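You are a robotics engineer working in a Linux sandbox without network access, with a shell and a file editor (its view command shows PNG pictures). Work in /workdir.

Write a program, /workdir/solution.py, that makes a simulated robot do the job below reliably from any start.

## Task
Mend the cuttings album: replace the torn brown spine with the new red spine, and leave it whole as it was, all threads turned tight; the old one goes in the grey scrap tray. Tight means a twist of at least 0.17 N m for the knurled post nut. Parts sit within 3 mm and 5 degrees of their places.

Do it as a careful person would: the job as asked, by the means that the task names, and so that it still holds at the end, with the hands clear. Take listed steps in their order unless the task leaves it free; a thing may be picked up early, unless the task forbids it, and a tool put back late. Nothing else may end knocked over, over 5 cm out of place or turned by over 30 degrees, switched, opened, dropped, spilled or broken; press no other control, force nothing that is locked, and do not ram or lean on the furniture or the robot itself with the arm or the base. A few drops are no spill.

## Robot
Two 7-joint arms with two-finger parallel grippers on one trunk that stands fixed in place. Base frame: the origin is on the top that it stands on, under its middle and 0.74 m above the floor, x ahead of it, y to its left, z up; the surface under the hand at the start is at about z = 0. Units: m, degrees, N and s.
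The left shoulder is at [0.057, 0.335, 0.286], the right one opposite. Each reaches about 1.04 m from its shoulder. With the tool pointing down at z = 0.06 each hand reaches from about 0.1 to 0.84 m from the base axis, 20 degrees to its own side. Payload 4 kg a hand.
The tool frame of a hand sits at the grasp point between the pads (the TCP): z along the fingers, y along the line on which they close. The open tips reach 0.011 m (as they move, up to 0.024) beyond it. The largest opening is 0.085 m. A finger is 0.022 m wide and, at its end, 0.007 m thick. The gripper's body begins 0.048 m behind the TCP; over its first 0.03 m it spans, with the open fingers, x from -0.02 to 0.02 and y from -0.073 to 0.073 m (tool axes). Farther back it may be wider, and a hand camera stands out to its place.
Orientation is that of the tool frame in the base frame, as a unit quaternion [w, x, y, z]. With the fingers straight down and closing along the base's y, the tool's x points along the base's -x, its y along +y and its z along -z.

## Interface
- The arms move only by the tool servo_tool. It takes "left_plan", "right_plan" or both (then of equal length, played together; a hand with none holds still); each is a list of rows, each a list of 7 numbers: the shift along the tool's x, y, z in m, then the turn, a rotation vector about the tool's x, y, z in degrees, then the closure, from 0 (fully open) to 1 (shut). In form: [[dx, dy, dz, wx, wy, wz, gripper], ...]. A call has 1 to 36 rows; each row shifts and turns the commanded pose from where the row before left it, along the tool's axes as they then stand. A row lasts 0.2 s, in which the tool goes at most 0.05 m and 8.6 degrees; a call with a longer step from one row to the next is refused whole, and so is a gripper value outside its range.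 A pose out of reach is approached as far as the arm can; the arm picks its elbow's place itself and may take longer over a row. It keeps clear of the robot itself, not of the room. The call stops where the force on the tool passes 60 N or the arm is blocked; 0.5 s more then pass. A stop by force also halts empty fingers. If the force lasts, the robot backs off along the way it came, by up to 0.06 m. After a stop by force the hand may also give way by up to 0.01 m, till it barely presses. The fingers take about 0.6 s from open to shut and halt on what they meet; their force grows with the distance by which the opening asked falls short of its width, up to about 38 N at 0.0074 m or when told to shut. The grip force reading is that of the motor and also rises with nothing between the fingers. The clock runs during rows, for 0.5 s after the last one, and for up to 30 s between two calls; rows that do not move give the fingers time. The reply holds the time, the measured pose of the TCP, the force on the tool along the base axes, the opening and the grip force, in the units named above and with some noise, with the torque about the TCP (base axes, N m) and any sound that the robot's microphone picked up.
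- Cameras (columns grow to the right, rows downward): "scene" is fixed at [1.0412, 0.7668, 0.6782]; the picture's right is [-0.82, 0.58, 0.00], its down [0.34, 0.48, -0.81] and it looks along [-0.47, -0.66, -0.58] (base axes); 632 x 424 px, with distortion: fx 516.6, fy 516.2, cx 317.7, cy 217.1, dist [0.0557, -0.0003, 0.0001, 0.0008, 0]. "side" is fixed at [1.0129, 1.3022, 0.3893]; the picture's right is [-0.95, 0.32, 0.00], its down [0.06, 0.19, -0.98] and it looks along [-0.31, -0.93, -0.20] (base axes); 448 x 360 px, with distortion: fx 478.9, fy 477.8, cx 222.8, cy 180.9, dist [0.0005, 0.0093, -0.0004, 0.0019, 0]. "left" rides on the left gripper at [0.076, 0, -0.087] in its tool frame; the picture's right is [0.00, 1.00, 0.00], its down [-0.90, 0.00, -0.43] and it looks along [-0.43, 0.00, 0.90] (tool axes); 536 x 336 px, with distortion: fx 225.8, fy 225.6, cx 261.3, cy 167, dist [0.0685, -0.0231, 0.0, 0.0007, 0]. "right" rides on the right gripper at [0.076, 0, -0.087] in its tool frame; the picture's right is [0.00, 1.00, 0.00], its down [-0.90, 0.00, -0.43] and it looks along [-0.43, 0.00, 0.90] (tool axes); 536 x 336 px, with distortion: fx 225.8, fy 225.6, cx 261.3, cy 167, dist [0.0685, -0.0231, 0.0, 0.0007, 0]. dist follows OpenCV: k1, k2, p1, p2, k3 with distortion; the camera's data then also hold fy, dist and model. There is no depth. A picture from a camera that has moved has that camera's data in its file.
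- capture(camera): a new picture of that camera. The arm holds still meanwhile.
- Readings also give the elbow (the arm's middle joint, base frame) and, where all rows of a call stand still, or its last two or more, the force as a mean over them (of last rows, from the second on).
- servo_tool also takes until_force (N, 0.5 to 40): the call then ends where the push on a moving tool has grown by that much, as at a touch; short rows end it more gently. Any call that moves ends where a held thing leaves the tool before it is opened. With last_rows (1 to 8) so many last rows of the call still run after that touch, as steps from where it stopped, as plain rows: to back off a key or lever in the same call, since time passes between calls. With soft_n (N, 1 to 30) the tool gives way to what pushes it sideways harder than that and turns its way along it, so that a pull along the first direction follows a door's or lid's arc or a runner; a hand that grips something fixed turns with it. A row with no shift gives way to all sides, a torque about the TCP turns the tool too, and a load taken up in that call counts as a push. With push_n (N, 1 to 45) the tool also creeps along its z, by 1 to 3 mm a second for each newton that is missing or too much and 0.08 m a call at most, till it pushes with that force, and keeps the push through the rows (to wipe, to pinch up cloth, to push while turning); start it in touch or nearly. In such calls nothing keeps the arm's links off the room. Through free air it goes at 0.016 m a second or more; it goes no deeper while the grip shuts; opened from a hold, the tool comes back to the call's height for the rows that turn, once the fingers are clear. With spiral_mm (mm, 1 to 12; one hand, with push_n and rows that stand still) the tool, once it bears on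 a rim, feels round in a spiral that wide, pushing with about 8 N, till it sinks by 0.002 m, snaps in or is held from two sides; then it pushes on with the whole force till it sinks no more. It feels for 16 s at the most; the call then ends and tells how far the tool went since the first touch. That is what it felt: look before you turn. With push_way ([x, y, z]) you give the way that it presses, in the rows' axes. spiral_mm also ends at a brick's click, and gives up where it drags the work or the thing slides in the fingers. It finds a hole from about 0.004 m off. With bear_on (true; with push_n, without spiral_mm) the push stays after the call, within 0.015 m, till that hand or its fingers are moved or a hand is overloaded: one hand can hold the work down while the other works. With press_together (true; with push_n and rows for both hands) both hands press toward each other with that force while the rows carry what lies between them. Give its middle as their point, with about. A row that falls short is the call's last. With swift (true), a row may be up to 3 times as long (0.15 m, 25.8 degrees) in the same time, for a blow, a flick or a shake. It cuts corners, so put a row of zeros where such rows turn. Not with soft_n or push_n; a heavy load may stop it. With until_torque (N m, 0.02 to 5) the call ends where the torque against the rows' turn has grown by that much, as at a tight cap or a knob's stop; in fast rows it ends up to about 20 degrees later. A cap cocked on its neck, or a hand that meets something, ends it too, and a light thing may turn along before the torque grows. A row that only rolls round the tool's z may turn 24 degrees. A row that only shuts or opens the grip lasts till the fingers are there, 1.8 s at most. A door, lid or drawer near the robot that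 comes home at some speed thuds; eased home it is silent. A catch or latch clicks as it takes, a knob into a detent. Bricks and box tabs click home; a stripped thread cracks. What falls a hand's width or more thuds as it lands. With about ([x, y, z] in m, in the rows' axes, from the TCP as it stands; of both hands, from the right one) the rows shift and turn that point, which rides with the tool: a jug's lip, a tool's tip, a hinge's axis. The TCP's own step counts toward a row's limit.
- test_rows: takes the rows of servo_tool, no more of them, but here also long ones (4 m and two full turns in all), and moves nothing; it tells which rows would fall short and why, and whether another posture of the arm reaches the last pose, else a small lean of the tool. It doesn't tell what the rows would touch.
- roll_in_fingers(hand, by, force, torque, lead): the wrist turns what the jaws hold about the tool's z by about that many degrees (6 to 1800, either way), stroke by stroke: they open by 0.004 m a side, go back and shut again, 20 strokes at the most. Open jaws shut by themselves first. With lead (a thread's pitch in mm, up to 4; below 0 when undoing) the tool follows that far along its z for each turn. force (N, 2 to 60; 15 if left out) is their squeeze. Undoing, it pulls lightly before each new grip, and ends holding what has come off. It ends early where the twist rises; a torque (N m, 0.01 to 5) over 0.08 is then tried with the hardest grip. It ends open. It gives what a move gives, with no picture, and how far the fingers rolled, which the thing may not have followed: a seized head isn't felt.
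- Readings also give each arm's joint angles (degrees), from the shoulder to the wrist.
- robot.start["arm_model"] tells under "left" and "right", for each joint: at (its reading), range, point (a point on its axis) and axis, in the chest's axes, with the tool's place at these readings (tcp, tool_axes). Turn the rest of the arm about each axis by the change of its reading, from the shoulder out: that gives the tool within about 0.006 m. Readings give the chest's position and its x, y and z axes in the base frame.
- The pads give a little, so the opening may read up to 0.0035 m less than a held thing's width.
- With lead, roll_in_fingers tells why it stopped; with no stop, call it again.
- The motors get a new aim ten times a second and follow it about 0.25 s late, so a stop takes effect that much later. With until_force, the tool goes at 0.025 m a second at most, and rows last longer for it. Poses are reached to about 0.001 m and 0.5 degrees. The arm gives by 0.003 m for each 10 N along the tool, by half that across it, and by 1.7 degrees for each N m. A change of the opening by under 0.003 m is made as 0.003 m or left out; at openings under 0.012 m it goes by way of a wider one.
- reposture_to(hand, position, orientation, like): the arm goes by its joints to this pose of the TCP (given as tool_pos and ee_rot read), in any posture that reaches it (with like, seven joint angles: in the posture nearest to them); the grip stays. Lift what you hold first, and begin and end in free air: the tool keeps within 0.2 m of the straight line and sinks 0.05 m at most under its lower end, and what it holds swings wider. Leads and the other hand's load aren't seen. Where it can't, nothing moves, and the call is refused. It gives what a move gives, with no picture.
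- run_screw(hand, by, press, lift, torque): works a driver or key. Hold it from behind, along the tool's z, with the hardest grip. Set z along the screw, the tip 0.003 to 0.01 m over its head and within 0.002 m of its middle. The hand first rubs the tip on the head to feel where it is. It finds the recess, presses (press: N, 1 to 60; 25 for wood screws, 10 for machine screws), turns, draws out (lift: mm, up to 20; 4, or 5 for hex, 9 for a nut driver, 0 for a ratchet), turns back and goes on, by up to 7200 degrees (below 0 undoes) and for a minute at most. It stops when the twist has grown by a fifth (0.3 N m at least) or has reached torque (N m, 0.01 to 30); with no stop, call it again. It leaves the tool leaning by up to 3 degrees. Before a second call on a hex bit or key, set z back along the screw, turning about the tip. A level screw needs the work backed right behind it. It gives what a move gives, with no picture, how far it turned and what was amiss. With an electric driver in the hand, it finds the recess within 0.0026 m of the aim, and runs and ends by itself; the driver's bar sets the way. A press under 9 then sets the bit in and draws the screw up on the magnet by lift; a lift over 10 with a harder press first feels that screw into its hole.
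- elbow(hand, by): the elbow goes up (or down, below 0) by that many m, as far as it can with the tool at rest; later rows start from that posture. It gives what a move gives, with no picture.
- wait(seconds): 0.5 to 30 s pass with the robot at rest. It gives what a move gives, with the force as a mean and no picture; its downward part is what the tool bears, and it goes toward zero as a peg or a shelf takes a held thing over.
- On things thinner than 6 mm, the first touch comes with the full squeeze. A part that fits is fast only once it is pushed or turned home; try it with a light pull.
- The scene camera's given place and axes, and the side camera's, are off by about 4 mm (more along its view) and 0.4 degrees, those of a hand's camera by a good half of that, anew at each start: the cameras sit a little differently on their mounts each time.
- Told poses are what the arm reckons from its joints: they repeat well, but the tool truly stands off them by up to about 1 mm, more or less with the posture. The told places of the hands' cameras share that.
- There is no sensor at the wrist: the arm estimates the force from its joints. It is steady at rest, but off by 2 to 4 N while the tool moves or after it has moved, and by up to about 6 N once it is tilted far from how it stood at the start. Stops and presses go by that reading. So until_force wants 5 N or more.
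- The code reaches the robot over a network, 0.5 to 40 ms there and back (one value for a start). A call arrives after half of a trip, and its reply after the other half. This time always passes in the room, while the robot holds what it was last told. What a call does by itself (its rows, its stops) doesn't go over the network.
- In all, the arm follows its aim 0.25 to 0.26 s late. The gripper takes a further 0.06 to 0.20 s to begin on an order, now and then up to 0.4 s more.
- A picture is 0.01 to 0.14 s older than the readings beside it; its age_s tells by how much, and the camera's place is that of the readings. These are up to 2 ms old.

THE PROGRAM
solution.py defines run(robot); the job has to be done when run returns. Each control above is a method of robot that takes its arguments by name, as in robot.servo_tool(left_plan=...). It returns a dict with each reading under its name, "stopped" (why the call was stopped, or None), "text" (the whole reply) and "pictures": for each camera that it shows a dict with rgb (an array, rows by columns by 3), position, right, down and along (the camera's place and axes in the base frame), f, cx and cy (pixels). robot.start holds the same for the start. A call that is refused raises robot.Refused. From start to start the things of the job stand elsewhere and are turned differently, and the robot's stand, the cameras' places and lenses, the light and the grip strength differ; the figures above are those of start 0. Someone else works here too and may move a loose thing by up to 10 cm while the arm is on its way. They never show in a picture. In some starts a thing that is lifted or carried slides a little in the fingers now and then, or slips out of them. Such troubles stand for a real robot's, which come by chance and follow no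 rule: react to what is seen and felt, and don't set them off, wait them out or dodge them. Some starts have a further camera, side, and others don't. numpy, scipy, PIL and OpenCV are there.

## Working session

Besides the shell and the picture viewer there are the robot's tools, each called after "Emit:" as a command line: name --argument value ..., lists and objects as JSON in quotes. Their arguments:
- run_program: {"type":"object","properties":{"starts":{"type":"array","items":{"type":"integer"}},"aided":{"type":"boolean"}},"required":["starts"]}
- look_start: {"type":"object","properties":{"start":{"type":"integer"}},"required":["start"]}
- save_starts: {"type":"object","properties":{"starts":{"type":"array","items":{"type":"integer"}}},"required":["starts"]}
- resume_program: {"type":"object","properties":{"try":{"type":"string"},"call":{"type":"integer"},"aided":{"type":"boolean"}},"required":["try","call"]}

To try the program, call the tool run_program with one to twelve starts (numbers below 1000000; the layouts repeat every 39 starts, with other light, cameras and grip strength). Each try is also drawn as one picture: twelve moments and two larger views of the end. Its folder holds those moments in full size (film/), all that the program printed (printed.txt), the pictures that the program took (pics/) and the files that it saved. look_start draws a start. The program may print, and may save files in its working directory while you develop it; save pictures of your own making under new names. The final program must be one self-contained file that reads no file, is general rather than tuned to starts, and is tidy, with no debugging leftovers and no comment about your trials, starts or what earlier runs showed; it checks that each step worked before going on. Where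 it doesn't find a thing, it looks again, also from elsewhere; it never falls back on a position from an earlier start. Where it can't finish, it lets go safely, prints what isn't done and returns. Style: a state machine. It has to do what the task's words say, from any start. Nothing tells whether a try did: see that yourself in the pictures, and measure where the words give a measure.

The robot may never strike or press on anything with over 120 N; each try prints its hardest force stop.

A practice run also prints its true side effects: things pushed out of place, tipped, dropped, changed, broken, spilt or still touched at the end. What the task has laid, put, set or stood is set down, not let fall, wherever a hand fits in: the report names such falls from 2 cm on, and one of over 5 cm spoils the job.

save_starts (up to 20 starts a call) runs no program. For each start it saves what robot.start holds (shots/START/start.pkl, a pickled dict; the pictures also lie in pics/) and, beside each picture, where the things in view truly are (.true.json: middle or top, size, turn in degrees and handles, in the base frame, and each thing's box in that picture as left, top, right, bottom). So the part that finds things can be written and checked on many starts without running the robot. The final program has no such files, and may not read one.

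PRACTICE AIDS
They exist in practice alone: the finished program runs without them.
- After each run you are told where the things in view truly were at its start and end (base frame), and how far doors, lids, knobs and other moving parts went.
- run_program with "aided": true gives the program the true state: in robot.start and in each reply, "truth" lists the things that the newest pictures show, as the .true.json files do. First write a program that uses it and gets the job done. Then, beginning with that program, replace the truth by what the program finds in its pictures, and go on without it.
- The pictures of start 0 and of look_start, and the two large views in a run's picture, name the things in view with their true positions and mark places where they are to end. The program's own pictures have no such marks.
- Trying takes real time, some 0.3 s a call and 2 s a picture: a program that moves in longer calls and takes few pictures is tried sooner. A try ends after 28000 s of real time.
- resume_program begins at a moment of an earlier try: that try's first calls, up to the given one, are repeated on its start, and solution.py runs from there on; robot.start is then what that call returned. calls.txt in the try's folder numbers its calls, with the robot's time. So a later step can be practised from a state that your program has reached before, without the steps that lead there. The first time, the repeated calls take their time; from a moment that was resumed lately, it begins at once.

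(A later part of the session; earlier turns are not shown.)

Emit:
run_program --starts '[62,66,68,72,64,61,56,41,52,58,48,65]' --aided true

```text
start 62: the program ran to its end; ended at 1391 s after 809 calls; force stops 0; side effects: ca spine on the floor; picture: runs/019_start62/film.png
truly, at the start (base frame, m): green album block middle [0.621, -0.099, 0.03], turned 83.0 degrees; new red spine middle [0.479, 0.249, 0.007], turned 104.0 degrees; packing strip middle [0.687, -0.107, 0.043], turned 83.0 degrees; brass clamp bar middle [0.687, -0.107, 0.05], turned 83.0 degrees; knurled post nut middle [0.678, -0.181, 0.059], turned 83.0 degrees; knurled post nut middle [0.695, -0.032, 0.059], turned 83.0 degrees; torn brown spine middle [0.688, -0.107, 0.023], turned 83.0 degrees; grey scrap tray top [0.507, -0.429, 0.004], turned 80.0 degrees; album leaflet middle [0.26, -0.01, 0.133], turned 71.0 degrees; spine rest middle [0.521, 0.238, 0.018], turned 104.0 degrees; grey scrap tray middle [0.507, -0.429, 0.015], turned 80.0 degrees; small yellow t-shirt middle [0.302, -0.603, 0.043], its own corners (two of the hem, then the upper outer ends) [[0.364, -0.615, 0.007], [0.285, -0.628, 0.007], [0.278, -0.535, 0.026], [0.357, -0.66, 0.006]], the middle of its top edge [0.211, -0.549, 0.006], 15% lying open; small linen hamper middle [0.305, -0.602, 0.045], turned 90.0 degrees
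truly, at the end (base frame, m): green album block middle [0.621, -0.099, 0.03], turned 83.0 degrees; new red spine middle [1.338, -0.396, -0.736], turned -36.0 degrees; packing strip middle [0.624, -0.099, 0.035], turned 84.0 degrees; brass clamp bar middle [0.556, -0.092, 0.036], turned 83.0 degrees; knurled post nut middle [0.582, -0.18, 0.037], turned 83.0 degrees; knurled post nut middle [0.602, -0.01, 0.037], turned 69.0 degrees; torn brown spine middle [0.518, -0.422, 0.008], turned 88.0 degrees; grey scrap tray top [0.512, -0.421, 0.004], turned 88.0 degrees; white patch lead middle [0.394, 0.46, 0.003]; white patch plug middle [0.281, 0.478, 0.007], turned 90.0 degrees; white patch plug middle [0.281, 0.444, 0.007], turned 90.0 degrees; red patch plug middle [0.281, 0.417, 0.007], turned 90.0 degrees; red patch lead middle [0.394, 0.399, 0.003]; red patch plug middle [0.281, 0.383, 0.007], turned 90.0 degrees; album leaflet middle [0.26, -0.01, 0.133], turned 71.0 degrees; grey scrap tray middle [0.512, -0.421, 0.015], turned 88.0 degrees
638 Trouble while putting the brown spine in the tray: the brown spine slipped out of the fingers.
725 Trouble while putting the brown spine in the tray: the brown spine slipped out of the fingers.
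876 Trouble while fitting the red spine: the red spine slipped out of the fingers.
1008 Trouble while fitting the red spine: the fingers do not get down round the red spine.
1056 Trouble while fitting the red spine: the red spine does not come free.
1237 Trouble while fitting the red spine: the red spine slipped out of the fingers.
1272 Trouble while clearing the hand after trouble: the red spine is nowhere to be seen.
1300 Trouble while clearing the hand after trouble: the red spine is nowhere to be seen.
1328 Trouble while clearing the hand after trouble: the red spine is nowhere to be seen.
1359 Trouble while clearing the hand after trouble: the red spine is nowhere to be seen.
1390 Trouble while clearing the hand after trouble: the red spine is nowhere to be seen.
1390 Not done: fitting the red spine; putting the packing strip back; putting the clamp bar back; turning the post nuts tight; checking the finished album.

start 66: the program ran to its end; ended at 1921 s after 1016 calls; force stops 0; side effects: none; picture: runs/019_start66/film.png
truly, at the start (base frame, m): green album block middle [0.516, 0.115, 0.03], turned 106.0 degrees; new red spine middle [0.501, 0.44, 0.026], turned 122.0 degrees; packing strip middle [0.579, 0.133, 0.043], turned 106.0 degrees; brass clamp bar middle [0.579, 0.133, 0.05], turned 106.0 degrees; knurled post nut middle [0.599, 0.061, 0.059], turned 106.0 degrees; knurled post nut middle [0.559, 0.205, 0.059], turned 106.0 degrees; torn brown spine middle [0.581, 0.134, 0.023], turned 106.0 degrees; grey scrap tray top [0.558, -0.22, 0.004], turned 101.0 degrees; album leaflet middle [0.253, 0.088, 0.133], turned 88.0 degrees; grey scrap tray middle [0.558, -0.22, 0.015], turned 101.0 degrees; spine rest middle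 [0.5, 0.439, 0.018], turned 122.0 degrees; small yellow t-shirt middle [0.302, -0.403, 0.043], its own corners (two of the hem, then the upper outer ends) [[0.365, -0.415, 0.007], [0.286, -0.427, 0.007], [0.279, -0.335, 0.026], [0.357, -0.46, 0.006]], the middle of its top edge [0.211, -0.349, 0.006], 15% lying open; small linen hamper middle [0.305, -0.402, 0.045], turned 90.0 degrees
truly, at the end (base frame, m): green album block middle [0.515, 0.114, 0.03], turned 106.0 degrees; new red spine middle [0.581, 0.133, 0.023], turned 106.0 degrees; packing strip middle [0.579, 0.132, 0.043], turned 106.0 degrees; brass clamp bar middle [0.579, 0.132, 0.05], turned 106.0 degrees; knurled post nut middle [0.599, 0.06, 0.059], turned -17.0 degrees; knurled post nut middle [0.559, 0.204, 0.059], turned -16.0 degrees; torn brown spine middle [0.556, -0.225, 0.021], turned 101.0 degrees; grey scrap tray top [0.558, -0.22, 0.004], turned 101.0 degrees; small yellow t-shirt middle [0.302, -0.403, 0.043], its own corners (two of the hem, then the upper outer ends) [[0.365, -0.415, 0.007], [0.286, -0.427, 0.007], [0.279, -0.335, 0.026], [0.357, -0.46, 0.006]], the middle of its top edge [0.211, -0.349, 0.006], 15% lying open; small linen hamper middle [0.305, -0.402, 0.045], turned 90.0 degrees; red patch plug middle [0.281, 0.583, 0.007], turned 90.0 degrees; red patch lead middle [0.394, 0.6, 0.003]; spine rest middle [0.501, 0.44, 0.018], turned 122.0 degrees; red patch plug middle [0.281, 0.617, 0.007], turned 90.0 degrees; white patch plug middle [0.281, 0.644, 0.007], turned 90.0 degrees; white patch lead middle [0.394, 0.66, 0.003]
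626 Trouble while putting the brown spine in the tray: the brown spine slipped out of the fingers.
772 Trouble while fitting the red spine: the red spine slipped out of the fingers.
951 Trouble while fitting the red spine: the red spine slipped out of the fingers.
1038 Trouble while fitting the red spine: the red spine slipped out of the fingers.
1119 Trouble while fitting the red spine: the left arm does not reach.
1921 The album is mended.

start 68: the program ran to its end; ended at 1514 s after 746 calls; force stops 0; side effects: none; picture: runs/019_start68/film.png
truly, at the start (base frame, m): green album block middle [0.459, 0.018, 0.03], turned 65.0 degrees; new red spine middle [0.535, 0.31, 0.004], turned 74.0 degrees; packing strip middle [0.519, -0.009, 0.043], turned 65.0 degrees; brass clamp bar middle [0.519, -0.009, 0.05], turned 65.0 degrees; knurled post nut middle [0.487, -0.077, 0.059], turned 65.0 degrees; knurled post nut middle [0.55, 0.059, 0.059], turned 65.0 degrees; torn brown spine middle [0.52, -0.01, 0.023], turned 65.0 degrees; grey scrap tray top [0.441, -0.345, 0.004], turned 91.0 degrees; spine rest middle [0.414, 0.317, 0.018], turned 98.0 degrees; album leaflet middle [0.192, 0.049, 0.133], turned 91.0 degrees; grey scrap tray middle [0.441, -0.345, 0.015], turned 91.0 degrees; small yellow t-shirt middle [0.252, -0.503, 0.043], its own corners (two of the hem, then the upper outer ends) [[0.314, -0.515, 0.007], [0.235, -0.528, 0.007], [0.228, -0.435, 0.026], [0.307, -0.56, 0.006]], the middle of its top edge [0.161, -0.449, 0.006], 15% lying open
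truly, at the end (base frame, m): green album block middle [0.459, 0.017, 0.03], turned 65.0 degrees; new red spine middle [0.52, -0.012, 0.023], turned 65.0 degrees; packing strip middle [0.518, -0.01, 0.043], turned 65.0 degrees; brass clamp bar middle [0.518, -0.011, 0.05], turned 65.0 degrees; knurled post nut middle [0.486, -0.079, 0.059], turned -171.0 degrees; knurled post nut middle [0.55, 0.057, 0.059], turned -70.0 degrees; torn brown spine middle [0.449, -0.348, 0.008], turned 91.0 degrees; grey scrap tray top [0.441, -0.345, 0.004], turned 91.0 degrees; red patch lead middle [0.344, 0.499, 0.003]; white patch lead middle [0.344, 0.56, 0.003]; red patch plug middle [0.231, 0.517, 0.007], turned 90.0 degrees; red patch plug middle [0.231, 0.483, 0.007], turned 90.0 degrees; white patch plug middle [0.231, 0.544, 0.007], turned 90.0 degrees; white patch plug middle [0.231, 0.578, 0.007], turned 90.0 degrees; grey scrap tray middle [0.441, -0.345, 0.015], turned 91.0 degrees; small yellow t-shirt middle [0.252, -0.503, 0.043], its own corners (two of the hem, then the upper outer ends) [[0.314, -0.515, 0.007], [0.235, -0.528, 0.007], [0.228, -0.435, 0.026], [0.307, -0.56, 0.006]], the middle of its top edge [0.161, -0.449, 0.006], 15% lying open
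620 Trouble while putting the brown spine in the tray: the brown spine slipped out of the fingers.
736 Trouble while fitting the red spine: the red spine slipped out of the fingers.
786 Trouble while fitting the red spine: the red spine slipped out of the fingers.
822 Trouble while fitting the red spine: the red spine slipped out of the fingers.
874 Trouble while fitting the red spine: the red spine slipped out of the fingers.
1514 The album is mended.

start 72: the program ran to its end; ended at 1643 s after 839 calls; force stops 0; side effects: none; picture: runs/019_start72/film.png
truly, at the start (base frame, m): green album block middle [0.503, 0.017, 0.03], turned 66.0 degrees; new red spine middle [0.534, 0.411, 0.007], turned -90.0 degrees; packing strip middle [0.563, -0.01, 0.043], turned 66.0 degrees; brass clamp bar middle [0.563, -0.01, 0.05], turned 66.0 degrees; knurled post nut middle [0.533, -0.079, 0.059], turned 66.0 degrees; knurled post nut middle [0.594, 0.058, 0.059], turned 66.0 degrees; torn brown spine middle [0.565, -0.011, 0.023], turned 66.0 degrees; grey scrap tray top [0.511, -0.323, 0.004], turned 82.0 degrees; spine rest middle [0.479, 0.326, 0.018], turned 85.0 degrees; grey scrap tray middle [0.511, -0.323, 0.015], turned 82.0 degrees; album leaflet middle [0.184, -0.04, 0.133], turned 94.0 degrees; small yellow t-shirt middle [0.302, -0.503, 0.043], its own corners (two of the hem, then the upper outer ends) [[0.365, -0.515, 0.007], [0.286, -0.527, 0.007], [0.279, -0.435, 0.026], [0.357, -0.56, 0.006]], the middle of its top edge [0.211, -0.449, 0.006], 15% lying open; small linen hamper middle [0.305, -0.502, 0.045], turned 90.0 degrees; red patch lead middle [0.394, 0.5, 0.003]; red patch plug middle [0.281, 0.483, 0.007],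 turned 90.0 degrees
truly, at the end (base frame, m): green album block middle [0.503, 0.015, 0.03], turned 65.0 degrees; new red spine middle [0.565, -0.014, 0.023], turned 65.0 degrees; packing strip middle [0.563, -0.013, 0.043], turned 65.0 degrees; brass clamp bar middle [0.563, -0.012, 0.05], turned 65.0 degrees; knurled post nut middle [0.532, -0.081, 0.059], turned -56.0 degrees; knurled post nut middle [0.594, 0.056, 0.059], turned -65.0 degrees; torn brown spine middle [0.519, -0.324, 0.008], turned 82.0 degrees; grey scrap tray top [0.511, -0.323, 0.004], turned 82.0 degrees; red patch lead middle [0.394, 0.5, 0.003]; red patch plug middle [0.281, 0.483, 0.007], turned 90.0 degrees; red patch plug middle [0.281, 0.517, 0.007], turned 90.0 degrees; white patch plug middle [0.281, 0.544, 0.007], turned 90.0 degrees; white patch lead middle [0.394, 0.56, 0.003]; white patch plug middle [0.281, 0.578, 0.007], turned 90.0 degrees; small yellow t-shirt middle [0.302, -0.503, 0.043], its own corners (two of the hem, then the upper outer ends) [[0.365, -0.515, 0.007], [0.286, -0.527, 0.007], [0.279, -0.435, 0.026], [0.357, -0.56, 0.006]], the middle of its top edge [0.211, -0.449, 0.006], 15% lying open; album leaflet middle [0.184, -0.04, 0.133], turned 94.0 degrees
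truly, parts that move: blue mailer right front ear turns from 90 (shut) to 0 (open) degrees: -0 at the start, -0 to -0 on the way, -0 at the end
283 Trouble while taking the post nuts off: the post nut slipped out of the fingers.
674 Trouble while putting the brown spine in the tray: the brown spine slipped out of the fingers.
894 Trouble while fitting the red spine: the red spine slipped out of the fingers.
948 Trouble while fitting the red spine: the red spine slipped out of the fingers.
1033 Trouble while fitting the red spine: the red spine slipped out of the fingers.
1643 The album is mended.

start 64: the program ran to its end; ended at 1282 s after 546 calls; force stops 0; side effects: none; picture: runs/019_start64/film.png
truly, at the start (base frame, m): green album block middle [0.317, 0.139, 0.03], turned 164.0 degrees; new red spine middle [0.009, 0.143, 0.026], turned 160.0 degrees; packing strip middle [0.335, 0.202, 0.043], turned 164.0 degrees; brass clamp bar middle [0.335, 0.202, 0.05], turned 164.0 degrees; knurled post nut middle [0.407, 0.182, 0.059], turned 164.0 degrees; knurled post nut middle [0.263, 0.223, 0.059], turned 164.0 degrees; torn brown spine middle [0.336, 0.204, 0.023], turned 164.0 degrees; grey scrap tray top [0.69, 0.194, 0.004], turned 165.0 degrees; album leaflet middle [0.427, -0.173, 0.133], turned 168.0 degrees
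truly, at the end (base frame, m): green album block middle [0.316, 0.139, 0.03], turned 164.0 degrees; new red spine middle [0.334, 0.205, 0.023], turned 164.0 degrees; packing strip middle [0.333, 0.202, 0.043], turned 164.0 degrees; brass clamp bar middle [0.334, 0.202, 0.05], turned 165.0 degrees; knurled post nut middle [0.406, 0.182, 0.059], turned 44.0 degrees; knurled post nut middle [0.262, 0.223, 0.059], turned 31.0 degrees; torn brown spine middle [0.695, 0.196, 0.026], turned 165.0 degrees; grey scrap tray top [0.69, 0.194, 0.004], turned 164.0 degrees; album leaflet middle [0.427, -0.173, 0.133], turned 168.0 degrees
616 Trouble while putting the brown spine in the tray: the brown spine slipped out of the fingers.
1282 The album is mended.

start 61: the program ran to its end; ended at 1443 s after 676 calls; force stops 0; side effects: none; picture: runs/019_start61/film.png
truly, at the start (base frame, m): green album block middle [0.316, 0.125, 0.03], turned -166.0 degrees; new red spine middle [-0.046, 0.223, 0.023], turned -172.0 degrees; packing strip middle [0.3, 0.189, 0.043], turned -166.0 degrees; brass clamp bar middle [0.3, 0.189, 0.05], turned -166.0 degrees; knurled post nut middle [0.372, 0.208, 0.059], turned -166.0 degrees; knurled post nut middle [0.227, 0.171, 0.059], turned -166.0 degrees; torn brown spine middle [0.299, 0.191, 0.023], turned -166.0 degrees; grey scrap tray top [0.676, 0.177, 0.004], turned -179.0 degrees; album leaflet middle [0.406, -0.171, 0.133], turned -165.0 degrees; grey scrap tray middle [0.676, 0.177, 0.015], turned -179.0 degrees
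truly, at the end (base frame, m): green album block middle [0.315, 0.126, 0.03], turned -166.0 degrees; new red spine middle [0.298, 0.192, 0.023], turned -166.0 degrees; packing strip middle [0.299, 0.19, 0.043], turned -165.0 degrees; brass clamp bar middle [0.299, 0.19, 0.05], turned -166.0 degrees; knurled post nut middle [0.371, 0.209, 0.059], turned 71.0 degrees; knurled post nut middle [0.226, 0.171, 0.059], turned 59.0 degrees; torn brown spine middle [0.682, 0.179, 0.008], turned 180.0 degrees; grey scrap tray top [0.676, 0.177, 0.004], turned -179.0 degrees; album leaflet middle [0.406, -0.171, 0.133], turned -165.0 degrees
636 Trouble while putting the brown spine in the tray: the brown spine slipped out of the fingers.
768 Trouble while fitting the red spine: the red spine slipped out of the fingers.
1443 The album is mended.

start 56: the program ran to its end; ended at 1679 s after 825 calls; force stops 0; side effects: none; picture: runs/019_start56/film.png
truly, at the start (base frame, m): green album block middle [0.534, 0.013, 0.03], turned 63.0 degrees; new red spine middle [0.606, 0.401, 0.004], turned -72.0 degrees; packing strip middle [0.593, -0.016, 0.043], turned 63.0 degrees; brass clamp bar middle [0.593, -0.016, 0.05], turned 63.0 degrees; knurled post nut middle [0.559, -0.083, 0.059], turned 63.0 degrees; knurled post nut middle [0.626, 0.051, 0.059], turned 63.0 degrees; torn brown spine middle [0.594, -0.017, 0.023], turned 63.0 degrees; grey scrap tray top [0.534, -0.309, 0.004], turned 105.0 degrees; grey scrap tray middle [0.534, -0.309, 0.015], turned 105.0 degrees; album leaflet middle [0.22, -0.039, 0.133], turned 108.0 degrees; spine rest middle [0.485, 0.313, 0.018], turned 93.0 degrees; small yellow t-shirt middle [0.302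, -0.503, 0.043], its own corners (two of the hem, then the upper outer ends) [[0.365, -0.515, 0.007], [0.286, -0.527, 0.007], [0.279, -0.435, 0.026], [0.357, -0.56, 0.006]], the middle of its top edge [0.211, -0.449, 0.006], 15% lying open; small linen hamper middle [0.305, -0.502, 0.045], turned 90.0 degrees
truly, at the end (base frame, m): green album block middle [0.534, 0.012, 0.03], turned 63.0 degrees; new red spine middle [0.594, -0.019, 0.023], turned 63.0 degrees; packing strip middle [0.594, -0.017, 0.043], turned 63.0 degrees; brass clamp bar middle [0.593, -0.018, 0.05], turned 63.0 degrees; knurled post nut middle [0.56, -0.085, 0.059], turned -59.0 degrees; knurled post nut middle [0.627, 0.05, 0.059], turned -55.0 degrees; torn brown spine middle [0.538, -0.308, 0.008], turned 106.0 degrees; grey scrap tray top [0.534, -0.309, 0.004], turned 105.0 degrees; red patch lead middle [0.394, 0.5, 0.003]; red patch plug middle [0.281, 0.483, 0.007], turned 90.0 degrees; red patch plug middle [0.281, 0.517, 0.007], turned 90.0 degrees; white patch plug middle [0.281, 0.544, 0.007], turned 90.0 degrees; white patch lead middle [0.394, 0.56, 0.003]; white patch plug middle [0.281, 0.578, 0.007], turned 90.0 degrees; album leaflet middle [0.22, -0.039, 0.133], turned 108.0 degrees; small yellow t-shirt middle [0.302, -0.503, 0.043], its own corners (two of the hem, then the upper outer ends) [[0.365, -0.515, 0.007], [0.286, -0.527, 0.007], [0.279, -0.435, 0.026], [0.357, -0.56, 0.006]], the middle of its top edge [0.211, -0.449, 0.006], 15% lying open
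622 Trouble while putting the brown spine in the tray: the brown spine slipped out of the fingers.
802 Trouble while fitting the red spine: the red spine slipped out of the fingers.
872 Trouble while fitting the red spine: the red spine slipped out of the fingers.
1056 Trouble while fitting the red spine: the red spine slipped out of the fingers.
1680 The album is mended.

start 41: the program ran to its end; ended at 1796 s after 964 calls; force stops 0; side effects: none; picture: runs/019_start41/film.png
truly, at the start (base frame, m): green album block middle [0.527, 0.115, 0.03], turned 56.0 degrees; new red spine middle [0.594, 0.467, 0.004], turned -89.0 degrees; packing strip middle [0.581, 0.078, 0.043], turned 56.0 degrees; brass clamp bar middle [0.581, 0.078, 0.05], turned 56.0 degrees; knurled post nut middle [0.539, 0.016, 0.059], turned 56.0 degrees; knurled post nut middle [0.624, 0.14, 0.059], turned 56.0 degrees; torn brown spine middle [0.583, 0.077, 0.023], turned 56.0 degrees; grey scrap tray top [0.506, -0.212, 0.004], turned 82.0 degrees; grey scrap tray middle [0.506, -0.212, 0.015], turned 82.0 degrees; small yellow t-shirt middle [0.302, -0.403, 0.043], its own corners (two of the hem, then the upper outer ends) [[0.364, -0.415, 0.007], [0.285, -0.428, 0.007], [0.278, -0.335, 0.026], [0.357, -0.46, 0.006]], the middle of its top edge [0.211, -0.349, 0.006], 15% lying open; small linen hamper middle [0.305, -0.402, 0.045], turned 90.0 degrees; album leaflet middle [0.242, 0.228, 0.133], turned 84.0 degrees; spine rest middle [0.461, 0.407, 0.018], turned 78.0 degrees
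truly, at the end (base frame, m): green album block middle [0.527, 0.113, 0.03], turned 56.0 degrees; new red spine middle [0.583, 0.075, 0.023], turned 56.0 degrees; packing strip middle [0.582, 0.076, 0.043], turned 55.0 degrees; brass clamp bar middle [0.581, 0.076, 0.05], turned 55.0 degrees; knurled post nut middle [0.539, 0.014, 0.059], turned -68.0 degrees; knurled post nut middle [0.624, 0.138, 0.059], turned -66.0 degrees; torn brown spine middle [0.509, -0.219, 0.008], turned 81.0 degrees; grey scrap tray top [0.501, -0.212, 0.004], turned 82.0 degrees; small yellow t-shirt middle [0.302, -0.403, 0.043], its own corners (two of the hem, then the upper outer ends) [[0.364, -0.415, 0.007], [0.285, -0.428, 0.007], [0.278, -0.335, 0.026], [0.357, -0.46, 0.006]], the middle of its top edge [0.211, -0.349, 0.006], 15% lying open; small linen hamper middle [0.305, -0.402, 0.045], turned 90.0 degrees; red patch plug middle [0.281, 0.583, 0.007], turned 90.0 degrees; red patch lead middle [0.394, 0.599, 0.003]; spine rest middle [0.461, 0.407, 0.018], turned 78.0 degrees; red patch plug middle [0.281, 0.617, 0.007], turned 90.0 degrees; white patch plug middle [0.281, 0.644, 0.007], turned 90.0 degrees; white patch lead middle [0.394, 0.66, 0.003]
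truly, parts that move: blue mailer right front ear turns from 90 (shut) to 0 (open) degrees: -0 at the start, -0 to -0 on the way, -0 at the end
625 Trouble while putting the brown spine in the tray: the brown spine slipped out of the fingers.
776 Trouble while putting the brown spine in the tray: the fingers do not get down round the brown spine.
893 Trouble while fitting the red spine: the red spine slipped out of the fingers.
950 Trouble while fitting the red spine: the red spine slipped out of the fingers.
1138 Trouble while fitting the red spine: the red spine slipped out of the fingers.
1796 The album is mended.

start 52: the program ran to its end; ended at 1529 s after 851 calls; force stops 0; side effects: none; picture: runs/019_start52/film.png
truly, at the start (base frame, m): green album block middle [0.587, 0.021, 0.03], turned 126.0 degrees; new red spine middle [0.506, 0.388, 0.025], turned -156.0 degrees; packing strip middle [0.641, 0.059, 0.043], turned 126.0 degrees; brass clamp bar middle [0.641, 0.059, 0.05], turned 126.0 degrees; knurled post nut middle [0.684, -0.002, 0.059], turned 126.0 degrees; knurled post nut middle [0.597, 0.12, 0.059], turned 126.0 degrees; torn brown spine middle [0.642, 0.06, 0.023], turned 126.0 degrees; grey scrap tray top [0.535, -0.291, 0.004], turned 94.0 degrees; spine rest middle [0.517, 0.31, 0.018], turned 84.0 degrees; grey scrap tray middle [0.535, -0.291, 0.015], turned 94.0 degrees; red patch lead middle [0.394, 0.5, 0.003]; album leaflet middle [0.216, -0.013, 0.133], turned 74.0 degrees; small yellow t-shirt middle [0.302, -0.503, 0.043], its own corners (two of the hem, then the upper outer ends) [[0.365, -0.515, 0.007], [0.286, -0.527, 0.007], [0.279, -0.435, 0.026], [0.357, -0.56, 0.006]], the middle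 of its top edge [0.211, -0.449, 0.006], 15% lying open; small linen hamper middle [0.305, -0.502, 0.045], turned 90.0 degrees; red patch plug middle [0.281, 0.483, 0.007], turned 90.0 degrees; white patch lead middle [0.394, 0.56, 0.003]
truly, at the end (base frame, m): green album block middle [0.587, 0.02, 0.03], turned 126.0 degrees; new red spine middle [0.665, 0.09, 0.029], turned -75.0 degrees; packing strip middle [0.59, 0.023, 0.035], turned 125.0 degrees; brass clamp bar middle [0.534, -0.017, 0.036], turned 126.0 degrees; knurled post nut middle [0.613, -0.067, 0.037], turned 111.0 degrees; knurled post nut middle [0.514, 0.071, 0.037], turned 126.0 degrees; torn brown spine middle [0.541, -0.292, 0.008], turned 95.0 degrees; grey scrap tray top [0.535, -0.291, 0.004], turned 94.0 degrees; red patch lead middle [0.394, 0.5, 0.003]; red patch plug middle [0.281, 0.483, 0.007], turned 90.0 degrees; red patch plug middle [0.281, 0.517, 0.007], turned 90.0 degrees; white patch plug middle [0.281, 0.544, 0.007], turned 90.0 degrees; white patch lead middle [0.394, 0.56, 0.003]; white patch plug middle [0.281, 0.578, 0.007], turned 90.0 degrees; spine rest middle [0.517, 0.311, 0.018], turned 84.0 degrees; grey scrap tray middle [0.535, -0.291, 0.015], turned 94.0 degrees
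634 Trouble while putting the brown spine in the tray: the brown spine slipped out of the fingers.
767 Trouble while fitting the red spine: the red spine slipped out of the fingers.
926 Trouble while fitting the red spine: the red spine slipped out of the fingers.
1011 Trouble while fitting the red spine: the red spine slipped out of the fingers.
1184 Trouble while fitting the red spine: the red spine does not come free.
1327 Trouble while fitting the red spine: the left arm does not reach.
1346 Trouble while clearing the hand after trouble: the left arm did not get through: it fell short.
1392 Trouble while fitting the red spine: the left arm does not reach.
1512 Trouble while fitting the red spine: the red spine slipped out of the fingers.
1527 Trouble while clearing the hand after trouble: servo_tool was refused: row 1 steps farther than a row can; nothing moved.
1527 Not done: fitting the red spine; putting the packing strip back; putting the clamp bar back; turning the post nuts tight; checking the finished album.
1529 Trouble while leaving the rest undone: the right arm did not get through: it fell short.

start 58: the program ran to its end; ended at 1238 s after 624 calls; force stops 0; side effects: none; picture: runs/019_start58/film.png
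truly, at the start (base frame, m): green album block middle [0.427, 0.178, 0.03], turned 79.0 degrees; new red spine middle [0.42, 0.493, 0.026], turned 91.0 degrees; packing strip middle [0.491, 0.165, 0.043], turned 79.0 degrees; brass clamp bar middle [0.491, 0.165, 0.05], turned 79.0 degrees; knurled post nut middle [0.478, 0.092, 0.059], turned 79.0 degrees; knurled post nut middle [0.505, 0.239, 0.059], turned 79.0 degrees; torn brown spine middle [0.493, 0.165, 0.023], turned 79.0 degrees; grey scrap tray top [0.507, -0.151, 0.004], turned 85.0 degrees; grey scrap tray middle [0.507, -0.151, 0.015], turned 85.0 degrees; spine rest middle [0.418, 0.493, 0.018], turned 91.0 degrees; album leaflet middle [0.187, 0.032, 0.133], turned 85.0 degrees; red patch lead middle [0.344, 0.649, 0.003]
truly, at the end (base frame, m): green album block middle [0.427, 0.177, 0.03], turned 79.0 degrees; new red spine middle [0.42, 0.493, 0.026], turned 91.0 degrees; packing strip middle [0.431, 0.177, 0.035], turned 79.0 degrees; brass clamp bar middle [0.363, 0.189, 0.036], turned 79.0 degrees; knurled post nut middle [0.382, 0.099, 0.037], turned 79.0 degrees; knurled post nut middle [0.414, 0.267, 0.037], turned 78.0 degrees; torn brown spine middle [0.457, -0.084, 0.018], turned 92.0 degrees; grey scrap tray top [0.508, -0.151, 0.004], turned 85.0 degrees; small yellow t-shirt middle [0.252, -0.353, 0.043], its own corners (two of the hem, then the upper outer ends) [[0.314, -0.365, 0.007], [0.235, -0.378, 0.007], [0.228, -0.285, 0.026], [0.307, -0.41, 0.006]], the middle of its top edge [0.161, -0.299, 0.006], 15% lying open; small linen hamper middle [0.255, -0.352, 0.045], turned 90.0 degrees; spine rest middle [0.418, 0.493, 0.018], turned 91.0 degrees; red patch lead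 middle [0.344, 0.649, 0.003]; red patch plug middle [0.231, 0.633, 0.007], turned 90.0 degrees; red patch plug middle [0.231, 0.667, 0.007], turned 90.0 degrees; white patch lead middle [0.344, 0.71, 0.003]; white patch plug middle [0.231, 0.694, 0.007], turned 90.0 degrees
truly, parts that move: blue mailer right front ear turns from 90 (shut) to 0 (open) degrees: -0 at the start, -0 to -0 on the way, -0 at the end; blue mailer front wall turns from 90 (shut) to 0 (open) degrees: 0 at the start, 0 to 0 on the way, 0 at the end; blue mailer left front ear turns from 90 (shut) to 0 (open) degrees: -0 at the start, -0 to -0 on the way, -0 at the end
595 Trouble while putting the brown spine in the tray: the brown spine slipped out of the fingers.
672 Trouble while putting the brown spine in the tray: the brown spine does not come up as it should.
752 Trouble while putting the brown spine in the tray: the brown spine does not come up as it should.
830 Trouble while putting the brown spine in the tray: the brown spine does not come up as it should.
912 Trouble while putting the brown spine in the tray: the brown spine does not come up as it should.
992 Trouble while putting the brown spine in the tray: the brown spine does not come up as it should.
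1071 Trouble while putting the brown spine in the tray: the brown spine does not come up as it should.
1153 Trouble while putting the brown spine in the tray: the brown spine does not come up as it should.
1230 Trouble while putting the brown spine in the tray: the brown spine does not come up as it should.
1230 Not done: putting the brown spine in the tray; fitting the red spine; putting the packing strip back; putting the clamp bar back; turning the post nuts tight; checking the finished album.

start 48: the program ran to its end; ended at 2056 s after 993 calls; force stops 0; side effects: none; picture: runs/019_start48/film.png
truly, at the start (base frame, m): green album block middle [0.496, 0.115, 0.03], turned 55.0 degrees; new red spine middle [0.571, 0.484, 0.004], turned -60.0 degrees; packing strip middle [0.55, 0.077, 0.043], turned 55.0 degrees; brass clamp bar middle [0.55, 0.077, 0.05], turned 55.0 degrees; knurled post nut middle [0.507, 0.015, 0.059], turned 55.0 degrees; knurled post nut middle [0.593, 0.138, 0.059], turned 55.0 degrees; torn brown spine middle [0.552, 0.076, 0.023], turned 55.0 degrees; grey scrap tray top [0.508, -0.233, 0.004], turned 91.0 degrees; album leaflet middle [0.198, -0.006, 0.133], turned 97.0 degrees; grey scrap tray middle [0.508, -0.233, 0.015], turned 91.0 degrees; spine rest middle [0.525, 0.397, 0.018], turned 120.0 degrees; small yellow t-shirt middle [0.302, -0.403, 0.043], its own corners (two of the hem, then the upper outer ends) [[0.364, -0.415, 0.007], [0.285, -0.428, 0.007], [0.278, -0.335, 0.026], [0.357, -0.46, 0.006]], the middle of its top edge [0.211, -0.349, 0.006], 15% lying open; small linen hamper middle [0.305, -0.402, 0.045], turned 90.0 degrees
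truly, at the end (base frame, m): green album block middle [0.497, 0.113, 0.03], turned 55.0 degrees; new red spine middle [0.553, 0.075, 0.023], turned 55.0 degrees; packing strip middle [0.552, 0.076, 0.043], turned 55.0 degrees; brass clamp bar middle [0.552, 0.076, 0.05], turned 55.0 degrees; knurled post nut middle [0.509, 0.014, 0.059], turned -68.0 degrees; knurled post nut middle [0.594, 0.137, 0.059], turned -68.0 degrees; torn brown spine middle [0.52, -0.235, 0.008], turned 92.0 degrees; grey scrap tray top [0.509, -0.233, 0.004], turned 91.0 degrees; small yellow t-shirt middle [0.302, -0.403, 0.043], its own corners (two of the hem, then the upper outer ends) [[0.364, -0.415, 0.007], [0.285, -0.428, 0.007], [0.278, -0.335, 0.026], [0.357, -0.46, 0.006]], the middle of its top edge [0.211, -0.349, 0.006], 15% lying open; small linen hamper middle [0.305, -0.402, 0.045], turned 90.0 degrees; red patch plug middle [0.281, 0.583, 0.007], turned 90.0 degrees; red patch lead middle [0.394, 0.599, 0.003]; red patch plug middle [0.281, 0.617, 0.007], turned 90.0 degrees; white patch plug middle [0.281, 0.644, 0.007], turned 90.0 degrees; white patch lead middle [0.394, 0.66, 0.003]; spine rest middle [0.525, 0.397, 0.018], turned 120.0 degrees
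truly, parts that move: blue mailer right front ear turns from 90 (shut) to 0 (open) degrees: -0 at the start, -0 to -0 on the way, -0 at the end
624 Trouble while putting the brown spine in the tray: the brown spine slipped out of the fingers.
898 Trouble while putting the brown spine in the tray: the fingers do not get down round the brown spine.
982 Trouble while putting the brown spine in the tray: the brown spine does not come up as it should.
1276 Trouble while fitting the red spine: the red spine slipped out of the fingers.
1334 Trouble while fitting the red spine: the red spine slipped out of the fingers.
1403 Trouble while fitting the red spine: the red spine slipped out of the fingers.
2056 The album is mended.

start 65: the program ran to its end; ended at 1646 s after 802 calls; force stops 0; side effects: none; picture: runs/019_start65/film.png
truly, at the start (base frame, m): green album block middle [0.592, 0.131, 0.03], turned 73.0 degrees; new red spine middle [0.549, 0.492, 0.023], turned 99.0 degrees; packing strip middle [0.655, 0.111, 0.043], turned 73.0 degrees; brass clamp bar middle [0.655, 0.111, 0.05], turned 73.0 degrees; knurled post nut middle [0.632, 0.039, 0.059], turned 73.0 degrees; knurled post nut middle [0.677, 0.183, 0.059], turned 73.0 degrees; torn brown spine middle [0.656, 0.11, 0.023], turned 73.0 degrees; grey scrap tray top [0.535, -0.183, 0.004], turned 102.0 degrees; album leaflet middle [0.262, 0.148, 0.133], turned 93.0 degrees; spine rest middle [0.479, 0.451, 0.018], turned 69.0 degrees; grey scrap tray middle [0.535, -0.183, 0.015], turned 102.0 degrees; small yellow t-shirt middle [0.302, -0.403, 0.043], its own corners (two of the hem, then the upper outer ends) [[0.364, -0.415, 0.007], [0.285, -0.428, 0.007], [0.278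, -0.335, 0.026], [0.357, -0.46, 0.006]], the middle of its top edge [0.211, -0.349, 0.006], 15% lying open; small linen hamper middle [0.305, -0.402, 0.045], turned 90.0 degrees; red patch lead middle [0.394, 0.599, 0.003]; red patch plug middle [0.281, 0.583, 0.007], turned 90.0 degrees
truly, at the end (base frame, m): green album block middle [0.591, 0.13, 0.03], turned 72.0 degrees; new red spine middle [0.656, 0.109, 0.023], turned 72.0 degrees; packing strip middle [0.654, 0.11, 0.043], turned 72.0 degrees; brass clamp bar middle [0.654, 0.11, 0.05], turned 73.0 degrees; knurled post nut middle [0.631, 0.039, 0.059], turned -48.0 degrees; knurled post nut middle [0.677, 0.182, 0.059], turned -60.0 degrees; torn brown spine middle [0.532, -0.185, 0.021], turned 102.0 degrees; grey scrap tray top [0.535, -0.183, 0.004], turned 102.0 degrees; small yellow t-shirt middle [0.302, -0.403, 0.043], its own corners (two of the hem, then the upper outer ends) [[0.364, -0.415, 0.007], [0.285, -0.428, 0.007], [0.278, -0.335, 0.026], [0.357, -0.46, 0.006]], the middle of its top edge [0.211, -0.349, 0.006], 15% lying open; small linen hamper middle [0.305, -0.402, 0.045], turned 90.0 degrees; red patch plug middle [0.281, 0.583, 0.007], turned 90.0 degrees; spine rest middle [0.479, 0.451, 0.018], turned 69.0 degrees; red patch lead middle [0.394, 0.599, 0.003]; red patch plug middle [0.281, 0.617, 0.007], turned 90.0 degrees; white patch plug middle [0.281, 0.644, 0.007], turned 90.0 degrees; white patch lead middle [0.394, 0.66, 0.003]
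603 Trouble while putting the brown spine in the tray: the brown spine slipped out of the fingers.
758 Trouble while fitting the red spine: the red spine slipped out of the fingers.
884 Trouble while fitting the red spine: the red spine slipped out of the fingers.
988 Trouble while fitting the red spine: the red spine slipped out of the fingers.
1034 Trouble while fitting the red spine: the red spine slipped out of the fingers.
1646 The album is mended.
```

```bash
cd /workdir/runs; for s in 62 52; do d=$(ls -d 019_start$s*); echo == $s; awk '$1>740' $d/log.txt | grep -a -v "  fit[0-9]" | cut -c1-150 | head -75; done
```

```text
== 62
 751.2 #319   identify brown spine True loose 504.0 -382.3 34.9 y90.5 p-6.6 r-32.6 cpu44
 751.2 #319 SCRAP_OLD
 778.4 #329   identify scrap tray True loose 514.4 -422.2 0.0 y88.0 p0.0 r0.0 cpu44
 778.4 #329   plan brown spine right (0, 0, 0)
 787.1 #338    servo r  stopped in row 7 (right hand): the force on the tool changed by as muc z54.1 w60.8 F [-0.5, 0.6, 1.0] J3,7 0 -41
 789.8 #340   around brown spine -0.2 0.3 0.4 y0.3 p-0.1 r-0.1
 796.9 #344   held brown spine True 0.2 4.5 -8.3 y0.2 p-0.1 r-16.4 w47.1
 798.6 #347   held brown spine True 0.2 4.4 -8.0 y0.2 p0.2 r-16.0 w47.1
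 806.2 #351   lowered True 0.2 -0.7 -1.0 y-0.2 p0.1 r-0.3
 806.2 #351   release brown spine tray
 808.6 #354 FIT_SPINE
 823.5 #365   identify red spine True loose 467.0 244.7 17.5 y104.1 p-0.0 r-41.4 cpu46
 823.5 #365   plan red spine left (0, -6, 0)
 850.1 #383    servo l  stopped in row 5 (left hand): the force on the tool changed by as much z41.1 w61.2 F [-0.1, -0.9, 0.1] J3,7 19 1
 852.9 #385    servo l  stopped in row 6 (left hand): the force on the tool changed by as much z36.0 w54.3 F [-0.1, -0.7, -1.2] J3,7 20 0
 854.4 #386   plan red spine left (0, 0, -0.04)
 862.0 #394    servo l  stopped in row 7 (left hand): the force on the tool changed by as much z39.5 w60.4 F [-0.5, -1.0, -0.4] J3,7 21 2
 864.8 #396    servo l  stopped in row 6 (left hand): the force on the tool changed by as much z34.6 w54.3 F [-1.4, -0.6, 0.2] J3,7 22 1
 866.3 #397   plan red spine left (0, -6, 0.04)
 874.0 #405    servo l  stopped in row 9 (left hand): the force on the tool changed by as much z33.1 w60.4 F [-1.6, -0.8, -0.7] J3,7 32 1
 874.0 #405   around red spine -0.4 -2.3 2.6 y-0.1 p-0.0 r0.3
 875.6 #406 PRINT Trouble while fitting the red spine: the red spine slipped out of the fingers.
 875.6 #406 RECOVER
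 875.6 #406   release red spine lost
 892.3 #419   identify album True loose 686.0 -106.4 0.0 y83.3 p0.0 r0.0 cpu47
 906.6 #431   identify red spine True loose 470.9 247.1 17.9 y103.7 p0.3 r-40.1 cpu71
 906.6 #431 FIT_SPINE
 906.6 #431   plan red spine left (180, 0, 0)
 948.4 #445    servo l  stopped in row 5 (left hand): the force on the tool changed by as much z41.1 w60.4 F [-0.3, 0.3, -1.4] J3,7 19 -103
 951.2 #447    servo l  stopped in row 7 (left hand): the force on the tool changed by as much z35.5 w54.3 F [-0.4, 0.4, 0.0] J3,7 18 -103
 952.7 #448   plan red spine left (0, 0, -0.04)
 967.4 #460    servo l  stopped in row 6 (left hand): the force on the tool changed by as much z40.1 w60.4 F [-0.5, -1.2, -1.4] J3,7 2 -26
 970.1 #462    servo l  stopped in row 6 (left hand): the force on the tool changed by as much z35.2 w54.3 F [-0.8, -0.3, -0.5] J3,7 4 -29
 971.6 #463   plan red spine left (0, -6, 0.04)
 979.3 #471    servo l  stopped in row 9 (left hand): the force on the tool changed by as much z34.6 w60.4 F [-0.3, 0.1, -0.9] J3,7 3 -22
 982.0 #473    servo l  stopped in row 5 (left hand): the force on the tool changed by as much z36.0 w54.3 F [-1.3, 0.4, -1.0] J3,7 3 -22
 983.5 #474   plan red spine left (0, 0, -0.06)
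 992.9 #482    servo l  stopped in row 9 (left hand): the force on the tool changed by as much z33.9 w60.4 F [-0.6, -0.8, -1.0] J3,7 -1 -17
 995.4 #484    servo l  stopped in row 5 (left hand): the force on the tool changed by as much z35.6 w54.3 F [-1.0, 0.2, -0.2] J3,7 -1 -16
 997.0 #485   plan red spine left (0, -6, 0)
1004.5 #493    servo l  stopped in row 9 (left hand): the force on the tool changed by as much z34.4 w60.4 F [-0.5, -1.4, -1.8] J3,7 -0 -16
1007.0 #495    servo l  stopped in row 5 (left hand): the force on the tool changed by as much z35.1 w54.3 F [-0.4, -0.8, -2.0] J3,7 1 -18
1008.5 #496 PRINT Trouble while fitting the red spine: the fingers do not get down round the red spine.
1008.5 #496 RECOVER
1025.9 #511   identify album True loose 685.7 -106.4 0.0 y83.3 p0.0 r0.0 cpu72
1025.9 #511 FIT_SPINE
1025.9 #511   plan red spine left (180, 6, -0.06)
1047.3 #526    servo l  stopped in row 9 (left hand): the force on the tool changed by as much z34.8 w60.4 F [-1.5, -0.6, 0.3] J3,7 23 -122
1049.5 #528   around red spine -0.3 -1.4 1.1 y-0.0 p0.1 r-0.0
1056.4 #530 PRINT Trouble while fitting the red spine: the red spine does not come free.
1056.4 #530 RECOVER
1063.9 #535   DROP red spine in album frame 54.7 172.9 104.4 y-36.1 p0.1 r2.9
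1068.1 #538   release red spine lost
1081.3 #551   identify album True loose 686.1 -106.3 0.0 y83.3 p0.0 r0.0 cpu74
1092.0 #561   identify red spine True loose 474.2 6.7 -1.9 y49.1 p0.0 r-173.2 cpu75
1103.4 #571   identify red spine True loose 475.1 5.9 -1.4 y49.1 p-0.3 r-178.3 cpu76
1103.4 #571 FIT_SPINE
1103.4 #571   plan red spine left (0, 45, 0)
1119.8 #584   around red spine 0.4 -0.5 -0.8 y-0.1 p0.4 r-0.1
1128.0 #588   held red spine True 13.5 -21.9 -39.5 y-0.0 p-44.5 r-178.9 w3.4
1128.0 #588   TURN_OVER 475.7 5.5 -1.2 y48.8 p0.2 r-179.2
1146.8 #601   held red spine True 13.2 -22.2 -41.7 y0.0 p-45.0 r-179.6 w3.4
1152.7 #606   lowered True -2.1 0.5 -0.0 y-0.1 p0.2 r-0.2
1152.7 #606   release red spine loose
1155.2 #608 FIT_SPINE
1188.1 #631   turned right
1207.4 #648   held red spine True 0.5 1.9 -23.0 y-0.7 p-44.3 r-0.3 w43.7
1211.6 #651    servo r  stopped in row 6 (right hand): the force on the tool changed by as muc z83.0 w43.7 F [-1.6, 0.3, 3.6] J3,7 -16 117
1211.6 #651   lowered True -0.6 -0.3 -1.0 y0.0 p0.3 r0.1
1211.6 #651   release red spine park
1213.8 #653 FIT_SPINE
1213.8 #653   plan red spine right (0, 0, 0)
1226.0 #664   around red spine 0.2 -0.3 1.6 y-0.0 p0.2 r0.0
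1229.8 #668   held red spine True -0.4 1.7 -16.2 y-0.0 p-0.3 r-0.7 w43.7
1232.9 #670   DROP red spine in album frame 18.1 8.1 106.6 y165.6 p-0.1 r44.5
== 52
 740.8 #311   identify red spine True loose 505.6 386.4 41.7 y-155.7 p3.7 r4.8 cpu29
 740.8 #311   plan red spine left (0, 0, 0)
 751.6 #320   around red spine 1.0 -0.5 0.0 y0.1 p0.0 r0.4
 758.4 #324   held red spine True -0.9 2.0 -15.3 y-0.1 p-0.3 r-1.1 w43.7
 762.7 #326   DROP red spine in album frame 131.9 -32.9 106.3 y56.5 p-0.1 r-46.1
 767.3 #329 PRINT Trouble while fitting the red spine: the red spine slipped out of the fingers.
 767.3 #329 RECOVER
 767.3 #329   release red spine lost
 780.0 #340   identify album True loose 641.3 58.7 0.0 y125.5 p0.0 r0.0 cpu30
 796.2 #355   identify red spine True loose 598.9 193.7 3.3 y-175.0 p-1.3 r177.9 cpu33
 796.2 #355 FIT_SPINE
 796.2 #355   plan red spine left (0, 45, -0.02)
 816.8 #367   around red spine 0.8 -0.0 0.6 y0.0 p0.0 r0.1
 824.4 #371   held red spine True 27.6 -21.9 -24.0 y-0.2 p-44.9 r-179.6 w3.4
 824.4 #371   TURN_OVER 599.6 194.6 3.2 y-175.1 p-1.4 r177.6
 836.9 #380   held red spine True 27.8 -22.0 -24.9 y-0.3 p-44.5 r-179.8 w3.4
 842.2 #385   lowered True -0.5 -0.7 0.5 y0.0 p-0.1 r0.3
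 842.2 #385   release red spine loose
 845.1 #387 FIT_SPINE
 875.1 #407   turned right
 894.5 #422   held red spine True 0.6 1.4 -25.1 y-0.0 p-47.4 r0.1 w43.7
 899.4 #426   lowered True -0.4 0.2 -1.0 y0.2 p0.2 r-0.1
 899.4 #426   release red spine park
 901.8 #428 FIT_SPINE
 901.8 #428   plan red spine right (0, 0, 0)
 913.6 #439   around red spine 0.3 -0.2 -0.1 y0.3 p0.2 r-0.0
 917.7 #443   held red spine True -0.7 1.2 -15.2 y-0.1 p-0.5 r0.2 w43.7
 921.2 #445   DROP red spine in album frame 17.7 6.5 106.2 y165.8 p-0.3 r45.0
 926.1 #448 PRINT Trouble while fitting the red spine: the red spine slipped out of the fingers.
 926.1 #448 RECOVER
 926.1 #448   release red spine lost
 939.4 #460   identify album True loose 640.5 59.8 0.0 y126.0 p0.0 r0.0 cpu38
 953.4 #470   identify red spine True loose 681.9 92.8 37.5 y-75.7 p-8.9 r-54.5 cpu40
 976.0 #485   identify red spine True loose 682.4 91.7 37.7 y-76.1 p-8.6 r-53.4 cpu43
 976.0 #485 FIT_SPINE
 976.0 #485   plan red spine right (0, 45, -0.04)
1006.6 #504    servo r  stopped in row 7 (right hand): the force on the tool changed by as muc z70.4 w60.4 F [0.0, 1.2, 0.1] J3,7 -14 171
1009.6 #506   around red spine -1.1 -4.6 1.9 y-0.1 p-0.2 r-0.0
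1011.2 #507 PRINT Trouble while fitting the red spine: the red spine slipped out of the fingers.
1011.2 #507 RECOVER
1011.2 #507   release red spine lost
1031.1 #524   identify album True loose 640.6 60.1 0.0 y126.1 p0.0 r0.0 cpu48
1056.8 #538   identify red spine True loose 686.7 93.7 37.1 y-79.5 p-8.6 r-48.8 cpu50
1056.8 #538 FIT_SPINE
1056.8 #538   plan red spine right (0, 45, -0.02)
1092.5 #560    servo r  stopped in row 6 (right hand): the force on the tool changed by as muc z70.8 w61.2 F [-0.2, 1.0, -0.6] J3,7 -42 168
1094.8 #562    servo r  stopped in row 4 (right hand): the force on the tool changed by as muc z67.5 w54.3 F [1.5, 2.7, -1.2] J3,7 -43 169
1096.4 #563   plan red spine left (180, 45, 0.04)
1127.3 #582    servo l  stopped in row 3 (left hand): the force on the tool changed by as much z67.0 w60.4 F [-1.0, -0.1, -0.5] J3,7 66 175
1130.0 #584    servo l  stopped in row 6 (left hand): the force on the tool changed by as much z65.1 w54.3 F [-1.0, -0.3, -0.1] J3,7 66 175
1131.2 #585   plan red spine right (0, 45, -0.06)
1159.0 #602    servo r  stopped in row 6 (right hand): the force on the tool changed by as muc z68.5 w61.2 F [0.4, 1.6, -0.6] J3,7 -42 156
1162.3 #604    servo r  stopped in row 9 (right hand): the force on the tool changed by as muc z61.7 w54.0 F [2.5, 2.7, 0.0] J3,7 -42 156
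1163.6 #605   plan red spine right (0, 45, 0.04)
1177.1 #617    servo r  stopped in row 11 (right hand): the force on the tool changed by as mu z70.5 w61.2 F [0.1, 0.3, -0.3] J3,7 -44 160
1179.4 #619   around red spine -0.9 -3.1 -0.4 y0.4 p-0.3 r-0.2
1184.2 #621 PRINT Trouble while fitting the red spine: the red spine does not come free.
1184.2 #621 RECOVER
1191.7 #627    servo r  stopped in row 6 (right hand): the force on the tool changed by as muc z65.9 w35.0 F [-0.3, 1.5, -0.6] J3,7 -44 172
1191.7 #627   lowered True -0.3 -1.0 1.2 y0.0 p0.1 r0.1
1191.7 #627   release red spine lost
1211.1 #643   identify album True loose 639.9 59.9 0.0 y126.2 p0.0 r0.0 cpu55
1240.7 #662   identify red spine True loose 690.7 98.9 37.3 y-82.2 p-8.8 r-45.3 cpu63
1240.7 #662 FIT_SPINE
1240.7 #662   plan red spine right (0, 45, 0)
1286.3 #683    servo r  stopped in row 5 (right hand): the force on the tool changed by as muc z71.8 w60.8 F [0.3, 0.9, 0.5] J3,7 -15 25
1289.8 #685    servo r  stopped in row 10 (right hand): the force on the tool changed by as mu z63.2 w55.5 F [0.0, 0.7, 2.4] J3,7 -14 28
1291.3 #686   plan red spine left (180, 45, 0.02)
1326.9 #706 PRINT Trouble while fitting the red spine: the left arm does not reach.
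1326.9 #706 RECOVER
1346.2 #717 PRINT Trouble while clearing the hand after trouble: the left arm did not get through: it fell short.
1346.2 #717 RECOVER
1372.4 #737   identify album True loose 640.0 58.2 0.0 y125.7 p0.0 r0.0 cpu64
1372.4 #737 FIT_SPINE
1372.4 #737   plan red spine left (180, 45, 0.02)
```

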